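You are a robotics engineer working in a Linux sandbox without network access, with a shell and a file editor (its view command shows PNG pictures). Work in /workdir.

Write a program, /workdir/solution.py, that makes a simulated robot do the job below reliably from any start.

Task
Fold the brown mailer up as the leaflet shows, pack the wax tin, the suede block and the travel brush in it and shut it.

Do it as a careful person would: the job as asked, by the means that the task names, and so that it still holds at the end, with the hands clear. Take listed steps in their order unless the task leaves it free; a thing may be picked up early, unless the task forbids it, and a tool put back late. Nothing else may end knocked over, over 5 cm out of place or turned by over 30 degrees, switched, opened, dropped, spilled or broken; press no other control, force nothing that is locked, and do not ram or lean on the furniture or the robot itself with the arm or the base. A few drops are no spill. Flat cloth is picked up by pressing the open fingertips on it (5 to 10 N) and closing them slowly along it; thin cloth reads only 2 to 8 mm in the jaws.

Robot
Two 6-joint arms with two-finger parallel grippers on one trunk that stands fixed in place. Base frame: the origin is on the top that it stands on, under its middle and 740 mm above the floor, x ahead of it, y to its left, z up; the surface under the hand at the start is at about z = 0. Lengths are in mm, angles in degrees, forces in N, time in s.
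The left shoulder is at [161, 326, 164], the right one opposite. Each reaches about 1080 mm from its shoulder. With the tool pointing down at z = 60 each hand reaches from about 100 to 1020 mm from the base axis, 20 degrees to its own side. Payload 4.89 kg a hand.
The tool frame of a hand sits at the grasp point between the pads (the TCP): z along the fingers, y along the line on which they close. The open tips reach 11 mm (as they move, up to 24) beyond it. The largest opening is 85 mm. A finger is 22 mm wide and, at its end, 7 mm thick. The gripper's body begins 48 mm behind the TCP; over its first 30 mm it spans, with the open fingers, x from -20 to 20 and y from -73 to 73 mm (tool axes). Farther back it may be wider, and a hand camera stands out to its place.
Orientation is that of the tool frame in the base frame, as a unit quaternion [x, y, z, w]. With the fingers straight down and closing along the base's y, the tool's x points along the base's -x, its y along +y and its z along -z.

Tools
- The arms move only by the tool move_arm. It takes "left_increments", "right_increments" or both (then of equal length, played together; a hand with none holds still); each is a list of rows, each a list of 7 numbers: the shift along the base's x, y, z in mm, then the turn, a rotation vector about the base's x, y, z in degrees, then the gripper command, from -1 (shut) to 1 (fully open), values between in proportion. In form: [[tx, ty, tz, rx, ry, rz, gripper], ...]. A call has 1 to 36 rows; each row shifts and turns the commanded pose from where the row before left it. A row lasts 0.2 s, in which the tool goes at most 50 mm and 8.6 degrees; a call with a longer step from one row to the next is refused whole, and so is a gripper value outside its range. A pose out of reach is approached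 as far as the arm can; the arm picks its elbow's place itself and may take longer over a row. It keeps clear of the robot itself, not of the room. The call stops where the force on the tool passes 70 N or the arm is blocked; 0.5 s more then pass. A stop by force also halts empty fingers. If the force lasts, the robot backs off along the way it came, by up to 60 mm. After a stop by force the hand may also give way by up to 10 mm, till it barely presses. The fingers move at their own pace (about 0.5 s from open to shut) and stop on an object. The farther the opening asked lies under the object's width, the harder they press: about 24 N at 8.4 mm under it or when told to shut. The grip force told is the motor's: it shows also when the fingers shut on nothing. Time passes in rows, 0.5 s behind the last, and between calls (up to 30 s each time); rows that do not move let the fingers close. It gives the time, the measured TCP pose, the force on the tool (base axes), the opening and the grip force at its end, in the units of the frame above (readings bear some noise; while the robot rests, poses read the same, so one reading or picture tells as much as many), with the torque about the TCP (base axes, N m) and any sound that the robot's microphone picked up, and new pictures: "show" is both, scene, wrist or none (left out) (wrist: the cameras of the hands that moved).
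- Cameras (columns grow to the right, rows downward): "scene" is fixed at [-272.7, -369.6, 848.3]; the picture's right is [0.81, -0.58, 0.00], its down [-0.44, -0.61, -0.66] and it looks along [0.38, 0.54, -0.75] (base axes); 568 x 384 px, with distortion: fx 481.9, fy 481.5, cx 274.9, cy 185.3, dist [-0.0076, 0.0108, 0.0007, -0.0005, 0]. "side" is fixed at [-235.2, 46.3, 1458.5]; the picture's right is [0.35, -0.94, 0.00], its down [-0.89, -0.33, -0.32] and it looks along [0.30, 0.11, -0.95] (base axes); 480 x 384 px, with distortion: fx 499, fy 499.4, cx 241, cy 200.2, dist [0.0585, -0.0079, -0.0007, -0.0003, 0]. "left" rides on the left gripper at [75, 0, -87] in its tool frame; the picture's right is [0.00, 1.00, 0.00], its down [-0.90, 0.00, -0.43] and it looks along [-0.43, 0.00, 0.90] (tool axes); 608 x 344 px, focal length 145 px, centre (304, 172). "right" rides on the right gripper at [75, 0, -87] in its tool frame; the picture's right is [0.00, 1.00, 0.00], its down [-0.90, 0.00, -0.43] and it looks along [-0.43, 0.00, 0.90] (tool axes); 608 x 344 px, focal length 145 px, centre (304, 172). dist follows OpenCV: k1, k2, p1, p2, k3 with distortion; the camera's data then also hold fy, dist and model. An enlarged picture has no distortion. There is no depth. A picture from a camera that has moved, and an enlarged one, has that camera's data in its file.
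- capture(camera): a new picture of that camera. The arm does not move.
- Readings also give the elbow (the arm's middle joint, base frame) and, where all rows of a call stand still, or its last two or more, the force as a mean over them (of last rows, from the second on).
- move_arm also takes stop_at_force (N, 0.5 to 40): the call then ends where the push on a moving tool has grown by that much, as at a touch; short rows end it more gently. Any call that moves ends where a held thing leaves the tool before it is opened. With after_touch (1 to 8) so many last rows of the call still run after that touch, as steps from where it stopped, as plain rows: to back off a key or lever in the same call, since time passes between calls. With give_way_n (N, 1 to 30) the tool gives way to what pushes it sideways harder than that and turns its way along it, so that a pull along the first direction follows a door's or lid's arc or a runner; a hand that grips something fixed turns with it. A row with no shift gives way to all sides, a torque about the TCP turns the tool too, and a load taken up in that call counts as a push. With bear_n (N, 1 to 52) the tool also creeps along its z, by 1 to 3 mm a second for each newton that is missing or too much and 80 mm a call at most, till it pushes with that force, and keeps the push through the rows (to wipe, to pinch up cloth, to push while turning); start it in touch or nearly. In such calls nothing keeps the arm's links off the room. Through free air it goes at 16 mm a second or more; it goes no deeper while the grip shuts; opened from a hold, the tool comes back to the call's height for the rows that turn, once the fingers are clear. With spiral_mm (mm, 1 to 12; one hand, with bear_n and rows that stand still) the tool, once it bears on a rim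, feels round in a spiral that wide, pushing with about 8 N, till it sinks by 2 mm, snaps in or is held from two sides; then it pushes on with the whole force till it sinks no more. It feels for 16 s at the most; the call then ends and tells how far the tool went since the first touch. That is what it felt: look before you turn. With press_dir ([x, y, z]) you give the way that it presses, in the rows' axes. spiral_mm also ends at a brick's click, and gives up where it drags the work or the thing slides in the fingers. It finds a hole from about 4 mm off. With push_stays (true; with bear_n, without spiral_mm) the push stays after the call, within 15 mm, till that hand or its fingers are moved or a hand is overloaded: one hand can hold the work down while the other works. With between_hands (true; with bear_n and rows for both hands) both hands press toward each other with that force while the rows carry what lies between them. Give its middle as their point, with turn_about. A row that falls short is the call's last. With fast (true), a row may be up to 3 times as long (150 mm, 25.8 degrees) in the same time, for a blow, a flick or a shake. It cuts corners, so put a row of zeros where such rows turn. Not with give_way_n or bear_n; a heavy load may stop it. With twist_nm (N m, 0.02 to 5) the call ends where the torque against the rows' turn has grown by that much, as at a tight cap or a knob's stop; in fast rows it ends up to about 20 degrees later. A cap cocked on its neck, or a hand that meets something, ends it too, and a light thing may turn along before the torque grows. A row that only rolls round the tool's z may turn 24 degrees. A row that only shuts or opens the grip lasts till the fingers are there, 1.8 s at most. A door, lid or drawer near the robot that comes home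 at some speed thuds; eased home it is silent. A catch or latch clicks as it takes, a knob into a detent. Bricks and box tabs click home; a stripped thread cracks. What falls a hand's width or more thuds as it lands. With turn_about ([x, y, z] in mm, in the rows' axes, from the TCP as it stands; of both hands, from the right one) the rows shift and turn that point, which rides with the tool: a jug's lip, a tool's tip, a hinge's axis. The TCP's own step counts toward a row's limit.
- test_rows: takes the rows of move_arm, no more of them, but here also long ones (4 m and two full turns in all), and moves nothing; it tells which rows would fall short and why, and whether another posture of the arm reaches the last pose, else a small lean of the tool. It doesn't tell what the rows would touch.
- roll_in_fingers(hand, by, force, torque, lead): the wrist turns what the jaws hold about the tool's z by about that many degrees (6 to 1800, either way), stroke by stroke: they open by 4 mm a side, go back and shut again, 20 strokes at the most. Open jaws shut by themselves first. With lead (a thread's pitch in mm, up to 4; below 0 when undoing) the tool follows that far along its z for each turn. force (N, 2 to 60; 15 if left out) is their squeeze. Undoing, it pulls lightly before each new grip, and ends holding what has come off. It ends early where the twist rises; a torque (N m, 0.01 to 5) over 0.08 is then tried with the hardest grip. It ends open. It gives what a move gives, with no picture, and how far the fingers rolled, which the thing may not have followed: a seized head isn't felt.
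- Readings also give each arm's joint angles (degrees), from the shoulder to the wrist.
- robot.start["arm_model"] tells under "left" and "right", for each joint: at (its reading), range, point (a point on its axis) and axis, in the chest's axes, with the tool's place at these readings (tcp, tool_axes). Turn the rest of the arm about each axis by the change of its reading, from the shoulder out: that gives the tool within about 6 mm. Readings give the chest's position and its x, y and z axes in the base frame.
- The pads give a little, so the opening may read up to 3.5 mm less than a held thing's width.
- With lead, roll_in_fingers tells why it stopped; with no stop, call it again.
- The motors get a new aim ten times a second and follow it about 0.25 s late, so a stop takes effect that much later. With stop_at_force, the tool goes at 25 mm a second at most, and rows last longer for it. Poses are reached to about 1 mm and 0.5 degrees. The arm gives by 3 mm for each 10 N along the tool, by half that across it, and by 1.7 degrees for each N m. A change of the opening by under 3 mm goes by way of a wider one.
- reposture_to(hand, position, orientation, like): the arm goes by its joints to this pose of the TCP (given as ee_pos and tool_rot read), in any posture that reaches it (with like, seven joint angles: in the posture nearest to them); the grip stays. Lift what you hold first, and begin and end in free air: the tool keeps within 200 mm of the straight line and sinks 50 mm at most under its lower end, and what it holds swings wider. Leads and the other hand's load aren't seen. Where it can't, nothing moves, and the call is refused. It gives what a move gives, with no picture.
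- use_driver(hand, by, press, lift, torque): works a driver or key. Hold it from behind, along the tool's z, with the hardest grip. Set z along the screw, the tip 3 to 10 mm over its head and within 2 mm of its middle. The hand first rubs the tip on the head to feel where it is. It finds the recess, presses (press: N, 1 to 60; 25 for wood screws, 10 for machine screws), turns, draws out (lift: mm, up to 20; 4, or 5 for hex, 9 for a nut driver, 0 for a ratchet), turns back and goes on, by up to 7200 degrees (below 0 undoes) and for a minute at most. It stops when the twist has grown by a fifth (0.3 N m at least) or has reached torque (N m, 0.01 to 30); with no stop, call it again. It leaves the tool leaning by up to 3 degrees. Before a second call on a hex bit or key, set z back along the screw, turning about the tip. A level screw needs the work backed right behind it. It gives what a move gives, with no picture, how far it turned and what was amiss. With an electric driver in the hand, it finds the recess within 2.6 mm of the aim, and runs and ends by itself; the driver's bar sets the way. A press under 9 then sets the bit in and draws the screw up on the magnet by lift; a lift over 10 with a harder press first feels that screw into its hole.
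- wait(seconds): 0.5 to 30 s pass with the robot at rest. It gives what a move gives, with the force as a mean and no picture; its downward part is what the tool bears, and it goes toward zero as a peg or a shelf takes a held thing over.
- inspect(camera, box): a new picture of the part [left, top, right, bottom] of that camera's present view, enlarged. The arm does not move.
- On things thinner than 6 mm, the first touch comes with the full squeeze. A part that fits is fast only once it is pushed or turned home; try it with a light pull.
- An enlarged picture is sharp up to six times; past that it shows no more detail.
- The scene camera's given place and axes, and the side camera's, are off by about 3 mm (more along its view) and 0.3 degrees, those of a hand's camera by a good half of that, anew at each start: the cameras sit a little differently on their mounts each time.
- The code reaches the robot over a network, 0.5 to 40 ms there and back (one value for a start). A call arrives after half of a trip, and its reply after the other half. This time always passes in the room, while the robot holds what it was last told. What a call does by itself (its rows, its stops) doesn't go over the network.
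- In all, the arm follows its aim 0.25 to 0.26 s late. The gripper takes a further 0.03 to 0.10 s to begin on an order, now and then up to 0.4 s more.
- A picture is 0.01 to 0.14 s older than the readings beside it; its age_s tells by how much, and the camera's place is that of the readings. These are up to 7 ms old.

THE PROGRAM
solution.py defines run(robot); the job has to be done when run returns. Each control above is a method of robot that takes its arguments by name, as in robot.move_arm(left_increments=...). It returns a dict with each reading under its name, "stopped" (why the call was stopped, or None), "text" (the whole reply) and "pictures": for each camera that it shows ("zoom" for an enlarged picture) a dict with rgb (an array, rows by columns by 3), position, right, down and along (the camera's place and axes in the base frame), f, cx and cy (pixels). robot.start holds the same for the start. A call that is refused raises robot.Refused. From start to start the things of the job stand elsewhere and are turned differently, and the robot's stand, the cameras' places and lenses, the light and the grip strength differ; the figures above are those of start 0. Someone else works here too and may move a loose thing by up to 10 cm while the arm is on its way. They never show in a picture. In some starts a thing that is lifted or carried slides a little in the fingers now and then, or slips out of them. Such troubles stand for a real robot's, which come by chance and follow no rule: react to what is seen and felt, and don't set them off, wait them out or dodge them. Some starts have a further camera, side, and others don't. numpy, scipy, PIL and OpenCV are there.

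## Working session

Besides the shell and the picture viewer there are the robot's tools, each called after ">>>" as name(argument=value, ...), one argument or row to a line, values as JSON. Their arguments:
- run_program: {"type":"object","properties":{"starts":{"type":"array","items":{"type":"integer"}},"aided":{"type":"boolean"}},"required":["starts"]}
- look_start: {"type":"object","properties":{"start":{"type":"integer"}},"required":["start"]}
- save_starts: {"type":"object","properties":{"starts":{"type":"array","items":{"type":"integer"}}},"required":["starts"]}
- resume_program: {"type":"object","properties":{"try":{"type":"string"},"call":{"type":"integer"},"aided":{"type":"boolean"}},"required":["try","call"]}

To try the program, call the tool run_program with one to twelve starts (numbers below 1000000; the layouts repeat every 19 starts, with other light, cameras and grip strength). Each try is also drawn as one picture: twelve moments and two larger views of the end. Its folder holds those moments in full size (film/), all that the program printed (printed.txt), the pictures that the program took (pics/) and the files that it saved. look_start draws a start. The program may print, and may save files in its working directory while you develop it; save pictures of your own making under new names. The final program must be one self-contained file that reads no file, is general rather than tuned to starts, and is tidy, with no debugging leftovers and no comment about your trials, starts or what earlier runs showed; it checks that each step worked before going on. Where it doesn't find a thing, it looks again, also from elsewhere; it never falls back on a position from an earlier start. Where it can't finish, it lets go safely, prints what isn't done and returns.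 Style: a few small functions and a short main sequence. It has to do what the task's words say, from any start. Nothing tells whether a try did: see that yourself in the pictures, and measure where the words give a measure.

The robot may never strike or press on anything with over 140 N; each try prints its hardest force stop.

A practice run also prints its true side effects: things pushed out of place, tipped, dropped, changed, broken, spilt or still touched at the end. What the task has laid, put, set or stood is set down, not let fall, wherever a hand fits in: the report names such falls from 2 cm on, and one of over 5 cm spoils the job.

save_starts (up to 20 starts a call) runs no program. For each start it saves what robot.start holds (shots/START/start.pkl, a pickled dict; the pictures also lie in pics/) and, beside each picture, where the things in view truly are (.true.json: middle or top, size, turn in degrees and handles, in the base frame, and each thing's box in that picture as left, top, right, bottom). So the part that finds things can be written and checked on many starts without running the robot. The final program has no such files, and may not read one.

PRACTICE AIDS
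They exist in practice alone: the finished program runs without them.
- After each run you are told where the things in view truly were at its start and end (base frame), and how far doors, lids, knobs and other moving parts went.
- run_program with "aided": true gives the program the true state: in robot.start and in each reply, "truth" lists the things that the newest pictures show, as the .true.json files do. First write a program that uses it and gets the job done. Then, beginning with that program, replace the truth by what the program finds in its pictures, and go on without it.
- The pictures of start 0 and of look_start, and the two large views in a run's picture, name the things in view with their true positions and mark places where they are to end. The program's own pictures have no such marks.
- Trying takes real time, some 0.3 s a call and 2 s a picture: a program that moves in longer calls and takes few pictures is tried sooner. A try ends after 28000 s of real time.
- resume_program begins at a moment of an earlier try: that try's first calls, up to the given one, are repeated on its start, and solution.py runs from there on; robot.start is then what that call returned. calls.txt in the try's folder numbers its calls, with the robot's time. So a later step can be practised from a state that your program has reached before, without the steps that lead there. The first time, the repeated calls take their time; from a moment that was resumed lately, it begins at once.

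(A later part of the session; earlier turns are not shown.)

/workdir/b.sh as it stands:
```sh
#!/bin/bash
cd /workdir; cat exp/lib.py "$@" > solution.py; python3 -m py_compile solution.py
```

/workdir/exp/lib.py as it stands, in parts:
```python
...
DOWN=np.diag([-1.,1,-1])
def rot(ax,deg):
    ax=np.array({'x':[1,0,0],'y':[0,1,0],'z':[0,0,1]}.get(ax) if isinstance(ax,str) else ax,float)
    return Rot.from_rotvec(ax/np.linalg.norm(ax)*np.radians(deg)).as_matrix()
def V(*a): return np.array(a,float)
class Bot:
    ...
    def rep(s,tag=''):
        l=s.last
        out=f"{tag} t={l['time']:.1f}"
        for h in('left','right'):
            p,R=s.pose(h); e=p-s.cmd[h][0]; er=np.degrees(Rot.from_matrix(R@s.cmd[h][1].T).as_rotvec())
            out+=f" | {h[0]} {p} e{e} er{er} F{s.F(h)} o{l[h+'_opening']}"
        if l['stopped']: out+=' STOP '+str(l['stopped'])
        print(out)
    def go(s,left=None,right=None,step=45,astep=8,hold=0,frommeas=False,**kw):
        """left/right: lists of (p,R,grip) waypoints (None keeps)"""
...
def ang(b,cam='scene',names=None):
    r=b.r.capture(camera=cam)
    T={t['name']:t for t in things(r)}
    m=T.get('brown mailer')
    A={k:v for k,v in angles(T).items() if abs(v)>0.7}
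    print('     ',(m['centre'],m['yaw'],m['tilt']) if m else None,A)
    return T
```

```bash
cd /workdir; d=$(ls -d runs/* | tail -1); cut -c1-220 $d/printed.txt
```

```text
over t=6.2 | l [480.7 101.6 200.1] e[0.7 1.6 0.1] er[-0.1 -0.2 -0.1] F[-0.2 -0.2  0.4] o0.1 | r [300.5  31.8 144. ] e[0.5 0.2 1.8] er[-0.   0.  -0.2] F[-0.5 -0.1  0.2] o0.3
low t=7.5 | l [476.4  42.5  31.6] e[-0.6  0.5 -0.4] er[ 0.1  0.1 -0. ] F[ 0.5 -0.3 -0.5] o0.1 | r [301.4  30.8  32.2] e[ 1.4 -0.8 -0. ] er[-0.   0.  -0.2] F[-0.4  0.4  0.5] o0.3
touch t=9.0 | l [476.5  42.3  31.6] e[-0.5  0.3 -0.4] er[ 0.  0. -0.] F[-0.3 -0.3 -0.6] o0.1 | r [300.4  30.9  25.4] e[0. 0. 0.] er[0. 0. 0.] F[ 0.  -1.   0.4] o0.3 STOP stopped in row 5 (right hand): the force on the to
ltouch t=10.5 | l [476.9  41.8  24. ] e[0. 0. 0.] er[0. 0. 0.] F[-0.5 -0.6  0.2] o0.1 | r [300.5  31.   25.4] e[0.1 0.1 0. ] er[0. 0. 0.] F[ 0.8 -0.6  1.2] o0.3 STOP stopped in row 5 (left hand): the force on the tool ch
press t=11.6 | l [476.9  41.8  24. ] e[0. 0. 0.] er[0. 0. 0.] F[ 0.1 -0.1  0.5] o0.1 | r [300.6  31.1  24.5] e[0.2 0.2 6.1] er[ 0.4 -0.1 -0. ] F[-3.1 -2.6 14.8] o0.3
arc t=14.6 | l [457.6  42.2  61.8] e[1.2 0.2 1.7] er[-0.1 -0.5  0.1] F[ 6.8 -0.8  4.1] o0.1 | r [299.7  31.4  24.4] e[-0.7  0.5  6. ] er[ 0.4 -0.   0. ] F[-4.9 -2.1 14.5] o0.3
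      ([199.0, 43.0, 1.0], -90.0, 0) {'tuck flap': 41.7}
      ([199.0, 43.0, 1.0], -90.0, 0) {'tuck flap': 16.4}
      ([199.0, 43.0, 1.0], -90.0, 0) {'tuck flap': 19.4}
65 t=19.1 | l [440.1  41.6  54. ] e[ 0.1 -0.4  0. ] er[0. 0. 0.] F[1.8 0.7 0.4] o0.1 | r [299.7  31.4  24.4] e[-0.7  0.5  6. ] er[0.6 0.1 0.1] F[-6.4  0.4 15. ] o0.3
      ([199.0, 43.0, 1.0], -90.0, 0) {'tuck flap': 64.5}
      ([199.0, 43.0, 1.0], -90.0, 0) {'tuck flap': 29.4}
90 t=22.6 | l [415.8  41.7  53.8] e[-0.5 -0.3 -0.2] er[ 0.  -0.1  0. ] F[2.3 0.7 1.2] o0.1 | r [299.9  31.4  24.4] e[-0.5  0.5  6. ] er[0.6 0.1 0.1] F[-6.9 -0.9 16.6] o0.3
      ([199.0, 43.0, 1.0], -90.0, 0) {'tuck flap': 88.4, 'lid': 1.8}
      ([199.0, 43.0, 1.0], -90.0, 0) {'tuck flap': 43.2}
110 t=26.4 | l [402.9  42.9  59.8] e[-0.7  0.9  0.8] er[-0.1 -0.2  0. ] F[ 3.  -0.8  0.2] o0.1 | r [300.1  31.4  24.2] e[-0.3  0.5  5.8] er[ 0.6 -0.   0.1] F[-6.  -0.9 16. ] o0.3
      ([199.0, 43.0, 1.0], -90.0, 0) {'tuck flap': 110.3, 'lid': 5.9}
      ([199.0, 43.0, 1.0], -90.0, 0) {'tuck flap': 53.7}
110 t=30.2 | l [403.3  42.4  59.1] e[-0.3  0.4  0.1] er[-0.1 -0.2  0. ] F[ 2.2 -1.2  0.3] o0.1 | r [300.2  31.4  24.2] e[-0.2  0.5  5.8] er[ 0.6 -0.   0.1] F[-5.4 -0.9 15. ] o0.3
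      ([199.0, 43.0, 1.0], -90.0, 0) {'tuck flap': 111.0, 'lid': 6.0}
      ([199.0, 43.0, 1.0], -90.0, 0) {'tuck flap': 56.1}
130 t=34.1 | l [388.9  41.5  56.5] e[-0.5 -0.5  0.5] er[ 0.  -0.2  0. ] F[2.1 1.  0.6] o0.1 | r [300.5  31.3  24.4] e[0.1 0.4 6. ] er[ 0.6 -0.   0.1] F[-3.7 -2.  15.5] o0.3
      ([199.0, 43.0, 1.0], -90.0, 0) {'tuck flap': 132.1, 'lid': 1.9}
      ([199.0, 43.0, 1.0], -90.0, 0) {'tuck flap': 65.9}
150 t=38.5 | l [377.3  43.   45.9] e[-0.9  1.  -0.1] er[ 0.  -0.1  0. ] F[1.3 0.7 1.5] o0.1 | r [300.7  31.3  24.4] e[0.3 0.4 6. ] er[ 0.6 -0.1  0.1] F[-4.4 -0.3 14.8] o0.3
      ([199.0, 43.0, 1.0], -90.0, 0) {'tuck flap': 152.4}
      ([199.0, 43.0, 1.0], -90.0, 0) {'tuck flap': 76.4}
      ([199.0, 43.0, 1.0], -90.0, 0) {'tuck flap': 76.4}
```

```bash
cd /workdir; tail -8 runs/007_start10/calls.txt; cat > exp/e6.py <<'E'
def run(robot):
    b=Bot(robot); b.rep('start')
    b.cmd['right']=(b.cmd['right'][0]-[0,0,6],b.cmd['right'][1])
    hx=405+11; y=42
    def at(a,h): return V(hx+h/np.tan(np.radians(a)),y,24+h)
    def rel():
        b.go(left=[(at(150,22),),(at(90,35),),(V(450,y,55),)],step=25); ang(b)
    b.go(left=[(V(hx+40,y,24+20),),(at(90,30),),(at(150,22),)],step=14); b.rep('150'); ang(b)
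    robot.wait(seconds=10)
    rel()
    b.go(left=[(at(90,30),),(at(150,22),)],step=14)
    b.go(left=(V(hx-38,y,20),),stop_at_force=8,step=3); b.rep('flat'); ang(b)
    b.go(right=(b.cmd['right'][0]-[0,0,5],),step=3); b.rep('press')
    rel()
    b.go(left=[(at(90,30),),(at(150,22),),(V(hx-38,y,29),),(V(hx-14,y,29),),(V(hx-14,y,19),)],step=8,hold=2); b.rep('crease'); ang(b)
    b.go(left=(V(hx-30,y,30),),step=8)
    rel()
    # reverse bend
    b.go(left=[(V(450,y,110),),(V(370,y,110),),(V(370,y,55),),(V(420,y,55),),(V(435,y,45),)],step=20); b.rep('rev'); ang(b)
    b.go(left=[(V(370,y,55),)],step=20); ang(b)
    b.go(left=[(V(420,y,55),),(V(435,y,45),),(V(440,y,28),)],step=15); b.rep('rev'); ang(b)
    b.go(left=[(V(420,y,55),),(V(370,y,55),)],step=20); ang(b)
E
./b.sh exp/e6.py
```

```text
31 35.7 s capture
32 38.5 s move_arm
33 38.5 s capture
34 40.0 s move_arm
35 40.0 s capture
36 50.6 s wait
37 50.6 s capture
38 50.6 s capture
```

>>> resume_program(
  try="runs/007_start10",
  call=35,
  aided=true,
)

```text
start 10: the program ran to its end; ended at 76 s after 24 calls; force stops 0; side effects: care box back is still touched; care box lid is still touched; picture: runs/008_start10/film.png
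truly, at the start (base frame, mm): brown mailer middle [200.0, 42.0, 1.0], turned -90.0 degrees; wax tin middle [120.0, -162.0, 9.0], turned -101.0 degrees; brown mailer inside top [204.0, 42.0, 2.0], turned -90.0 degrees; suede block middle [181.0, 374.0, 8.0], turned 127.0 degrees; travel brush middle [28.0, -180.0, 11.0], turned -127.0 degrees; mailer leaflet middle [475.0, 472.0, 133.0], turned -90.0 degrees; brown mailer right lid wing middle [358.0, -58.0, 1.0], turned to 0.0 degrees (shut 90.0, open 0.0); brown mailer tuck flap middle [433.0, 42.0, 1.0], turned to -0.0 degrees (shut 90.0, open 0.0); brown mailer left lid wing middle [358.0, 143.0, 1.0], turned to 0.0 degrees (shut 90.0, open 0.0); brown mailer lid middle [358.0, 42.0, 1.0], turned to -0.0 degrees (shut 90.0, open 0.0); brown mailer right back ear middle [277.0, -62.0, 1.0], turned to 0.0 degrees (shut 90.0, open 0.0); brown mailer left back ear middle [278.0, 147.0, 1.0], turned to 0.0 degrees (shut 90.0, open 0.0); brown mailer back wall middle [279.0, 42.0, 1.0], turned to -0.0 degrees (shut 90.0, open 0.0)
truly, at the end (base frame, mm): brown mailer middle [200.0, 43.0, 1.0], turned -90.0 degrees; wax tin middle [120.0, -162.0, 9.0], turned -101.0 degrees; brown mailer inside top [204.0, 43.0, 2.0], turned -90.0 degrees; suede block middle [181.0, 374.0, 8.0], turned 127.0 degrees; travel brush middle [28.0, -180.0, 11.0], turned -127.0 degrees; brown mailer back wall middle [279.0, 43.0, 1.0], turned to -0.0 degrees (shut 90.0, open 0.0); brown mailer lid middle [357.0, 43.0, 1.0], turned to 0.1 degrees (shut 90.0, open 0.0); brown mailer tuck flap middle [428.0, 43.0, 16.0], turned to 32.4 degrees (shut 90.0, open 0.0); brown mailer right back ear middle [277.0, -62.0, 1.0], turned to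 0.3 degrees (shut 90.0, open 0.0); brown mailer right lid wing middle [358.0, -58.0, 1.0], turned to 0.2 degrees (shut 90.0, open 0.0); brown mailer left lid wing middle [358.0, 143.0, 1.0], turned to 0.2 degrees (shut 90.0, open 0.0); brown mailer left back ear middle [277.0, 147.0, 1.0], turned to 0.3 degrees (shut 90.0, open 0.0); brown mailer right outer wall middle [200.0, -74.0, 1.0], turned to 0.0 degrees (shut 90.0, open 0.0); brown mailer left outer wall middle [200.0, 160.0, 1.0], turned to 0.0 degrees (shut 90.0, open 0.0); brown mailer front wall middle [120.0, 43.0, 1.0], turned to -0.0 degrees (shut 90.0, open 0.0); brown mailer left wall top middle [200.0, 193.0, 1.0], turned to -0.0 degrees (shut 90.0, open 0.0)
truly, parts that move: brown mailer right lid wing turns from 90 (shut) to 0 (open) degrees: 0 at the start, 0 to 0.2 on the way, 0.2 at the end; brown mailer tuck flap turns from 90 (shut) to 0 (open) degrees: -0 at the start, -0 to 172 on the way, 32.4 at the end; brown mailer left lid wing turns from 90 (shut) to 0 (open) degrees: 0 at the start, 0 to 0.2 on the way, 0.2 at the end; brown mailer lid turns from 90 (shut) to 0 (open) degrees: -0 at the start, -0 to 6.9 on the way, 0.1 at the end; brown mailer right back ear turns from 90 (shut) to 0 (open) degrees: 0 at the start, 0 to 0.3 on the way, 0.3 at the end; brown mailer left back ear turns from 90 (shut) to 0 (open) degrees: 0 at the start, 0 to 0.3 on the way, 0.3 at the end; brown mailer back wall turns from 90 (shut) to 0 (open) degrees: -0 at the start, -0 to -0 on the way, -0 at the end; brown mailer right outer wall turns from 90 (shut) to 0 (open) degrees: -0 at the start, -0 to -0 on the way, 0 at the end
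start t=40.0 | l [469.3  43.   50.4] e[0. 0. 0.] er[0. 0. 0.] F[-0.2 -0.2  0.3] o0.1 | r [299.4  31.1  24.1] e[0. 0. 0.] er[0. 0. 0.] F[-5.2  0.1 15.8] o0.3
150 t=42.1 | l [376.4  41.1  47.1] e[-1.5 -0.9  1.1] er[ 0.  -0.2  0. ] F[ 0.7 -0.5  0.8] o0.1 | r [299.4  31.   24.1] e[ 0.  -0.1  6. ] er[ 0.1 -0.  -0. ] F[-4.6  0.5 15.8] o0.3
      ([199.0, 43.0, 1.0], -90.0, 0) {'tuck flap': 151.4}
      ([199.0, 43.0, 1.0], -90.0, 0) {'tuck flap': 90.5}
flat t=58.1 | l [377.9  41.4  31.4] e[0. 0. 0.] er[0. 0. 0.] F[ 1.4 -0.6  1.3] o0.1 | r [299.5  31.   25.1] e[ 0.1 -0.1  7. ] er[ 0.1 -0.1  0.1] F[-0.7 -1.   3.2] o0.3 STOP stopped in row 8 (left hand): the force on the tool changed by as much as was asked; the commanded pose now lies on the row's line, as far along as the tool got
      ([199.0, 43.0, 1.0], -90.0, 0) {'tuck flap': 171.9}
press t=59.1 | l [377.9  41.4  31.5] e[0.  0.  0.1] er[0. 0. 0.] F[-0.1 -0.5  1.6] o0.1 | r [299.6  31.2  24.1] e[ 0.2  0.1 11. ] er[ 0.2 -0.1  0.1] F[-1.9 -2.1 15.4] o0.3
      ([199.0, 43.0, 1.0], -90.0, 0) {'tuck flap': 98.4}
crease t=65.2 | l [401.9  41.2  26.9] e[-0.1 -0.8  7.9] er[ 0.   0.6 -0.1] F[-7.9  2.4 27.8] o0.1 | r [299.6  31.2  24. ] e[ 0.2  0.1 10.9] er[ 0.3 -0.1  0.1] F[-2.3 -1.8 13.8] o0.3
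      ([200.0, 43.0, 1.0], -90.0, 0) {'tuck flap': 172.0}
      ([200.0, 43.0, 1.0], -90.0, 0) {'tuck flap': 102.0}
rev t=71.3 | l [436.6  41.8  43.5] e[ 1.6 -0.2 -1.5] er[0. 0. 0.] F[-1.   0.2 -0.4] o0.1 | r [299.7  31.3  24. ] e[ 0.3  0.2 10.9] er[ 0.3 -0.1  0.1] F[-2.2 -1.3 13.5] o0.3
      ([200.0, 43.0, 1.0], -90.0, 0) {'tuck flap': 22.7}
      ([200.0, 43.0, 1.0], -90.0, 0) {'tuck flap': 54.6}
rev t=74.8 | l [440.5  41.5  26.6] e[ 0.5 -0.5 -1.4] er[0. 0. 0.] F[0.5 0.2 0.2] o0.1 | r [299.7  31.3  24. ] e[ 0.3  0.2 10.9] er[ 0.3 -0.1  0.1] F[-2.2 -1.6 13.1] o0.3
      ([200.0, 43.0, 1.0], -90.0, 0) {'tuck flap': 0.8}
      ([200.0, 43.0, 1.0], -90.0, 0) {'tuck flap': 32.4}
```

```bash
cd /workdir; d=$(ls -d runs/* | tail -1); cut -c1-220 $d/printed.txt
```

```text
start t=40.0 | l [469.3  43.   50.4] e[0. 0. 0.] er[0. 0. 0.] F[-0.2 -0.2  0.3] o0.1 | r [299.4  31.1  24.1] e[0. 0. 0.] er[0. 0. 0.] F[-5.2  0.1 15.8] o0.3
150 t=42.1 | l [376.4  41.1  47.1] e[-1.5 -0.9  1.1] er[ 0.  -0.2  0. ] F[ 0.7 -0.5  0.8] o0.1 | r [299.4  31.   24.1] e[ 0.  -0.1  6. ] er[ 0.1 -0.  -0. ] F[-4.6  0.5 15.8] o0.3
      ([199.0, 43.0, 1.0], -90.0, 0) {'tuck flap': 151.4}
      ([199.0, 43.0, 1.0], -90.0, 0) {'tuck flap': 90.5}
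flat t=58.1 | l [377.9  41.4  31.4] e[0. 0. 0.] er[0. 0. 0.] F[ 1.4 -0.6  1.3] o0.1 | r [299.5  31.   25.1] e[ 0.1 -0.1  7. ] er[ 0.1 -0.1  0.1] F[-0.7 -1.   3.2] o0.3 STOP stopped in row 8 (left hand): the force on the 
      ([199.0, 43.0, 1.0], -90.0, 0) {'tuck flap': 171.9}
press t=59.1 | l [377.9  41.4  31.5] e[0.  0.  0.1] er[0. 0. 0.] F[-0.1 -0.5  1.6] o0.1 | r [299.6  31.2  24.1] e[ 0.2  0.1 11. ] er[ 0.2 -0.1  0.1] F[-1.9 -2.1 15.4] o0.3
      ([199.0, 43.0, 1.0], -90.0, 0) {'tuck flap': 98.4}
crease t=65.2 | l [401.9  41.2  26.9] e[-0.1 -0.8  7.9] er[ 0.   0.6 -0.1] F[-7.9  2.4 27.8] o0.1 | r [299.6  31.2  24. ] e[ 0.2  0.1 10.9] er[ 0.3 -0.1  0.1] F[-2.3 -1.8 13.8] o0.3
      ([200.0, 43.0, 1.0], -90.0, 0) {'tuck flap': 172.0}
      ([200.0, 43.0, 1.0], -90.0, 0) {'tuck flap': 102.0}
rev t=71.3 | l [436.6  41.8  43.5] e[ 1.6 -0.2 -1.5] er[0. 0. 0.] F[-1.   0.2 -0.4] o0.1 | r [299.7  31.3  24. ] e[ 0.3  0.2 10.9] er[ 0.3 -0.1  0.1] F[-2.2 -1.3 13.5] o0.3
      ([200.0, 43.0, 1.0], -90.0, 0) {'tuck flap': 22.7}
      ([200.0, 43.0, 1.0], -90.0, 0) {'tuck flap': 54.6}
rev t=74.8 | l [440.5  41.5  26.6] e[ 0.5 -0.5 -1.4] er[0. 0. 0.] F[0.5 0.2 0.2] o0.1 | r [299.7  31.3  24. ] e[ 0.3  0.2 10.9] er[ 0.3 -0.1  0.1] F[-2.2 -1.6 13.1] o0.3
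      ([200.0, 43.0, 1.0], -90.0, 0) {'tuck flap': 0.8}
      ([200.0, 43.0, 1.0], -90.0, 0) {'tuck flap': 32.4}
```

```bash
cd /workdir; cat > exp/e7.py <<'E'
def run(robot):
    b=Bot(robot)
    pl,pr=b.cmd['left'][0],b.cmd['right'][0]
    b.go(left=[(V(pl[0],pl[1],400),),(V(330,200,400),rot('z',-90)@DOWN,-1)],right=[(V(pr[0],pr[1],400),),(V(330,-200,400),rot('z',90)@DOWN,-1)],show='both'); b.rep('survey'); print(b.last['text'])
    robot.capture(camera='side')
    def test(h,p,R):
        p0,R0=b.cmd[h]; rv=np.degrees(Rot.from_matrix(R@R0.T).as_rotvec())
        rows=[[*(p-p0)*[1,1,0],*rv,-1],[0,0,p[2]-p0[2],0,0,0,-1]]
        r=robot.test_rows(**{h+'_increments':[[float(x) for x in q] for q in rows]})
        print(h,p,{k:v for k,v in r.items()})
    test('left',V(60,0,30),DOWN); test('left',V(0,0,30),DOWN); test('left',V(330,-200,400),DOWN); test('left',V(81,-286,20),DOWN);test('right',V(81,-286,20),DOWN); test('left',V(-300,0,20),DOWN)
E
./b.sh exp/e7.py
```

```text
(no output)
```

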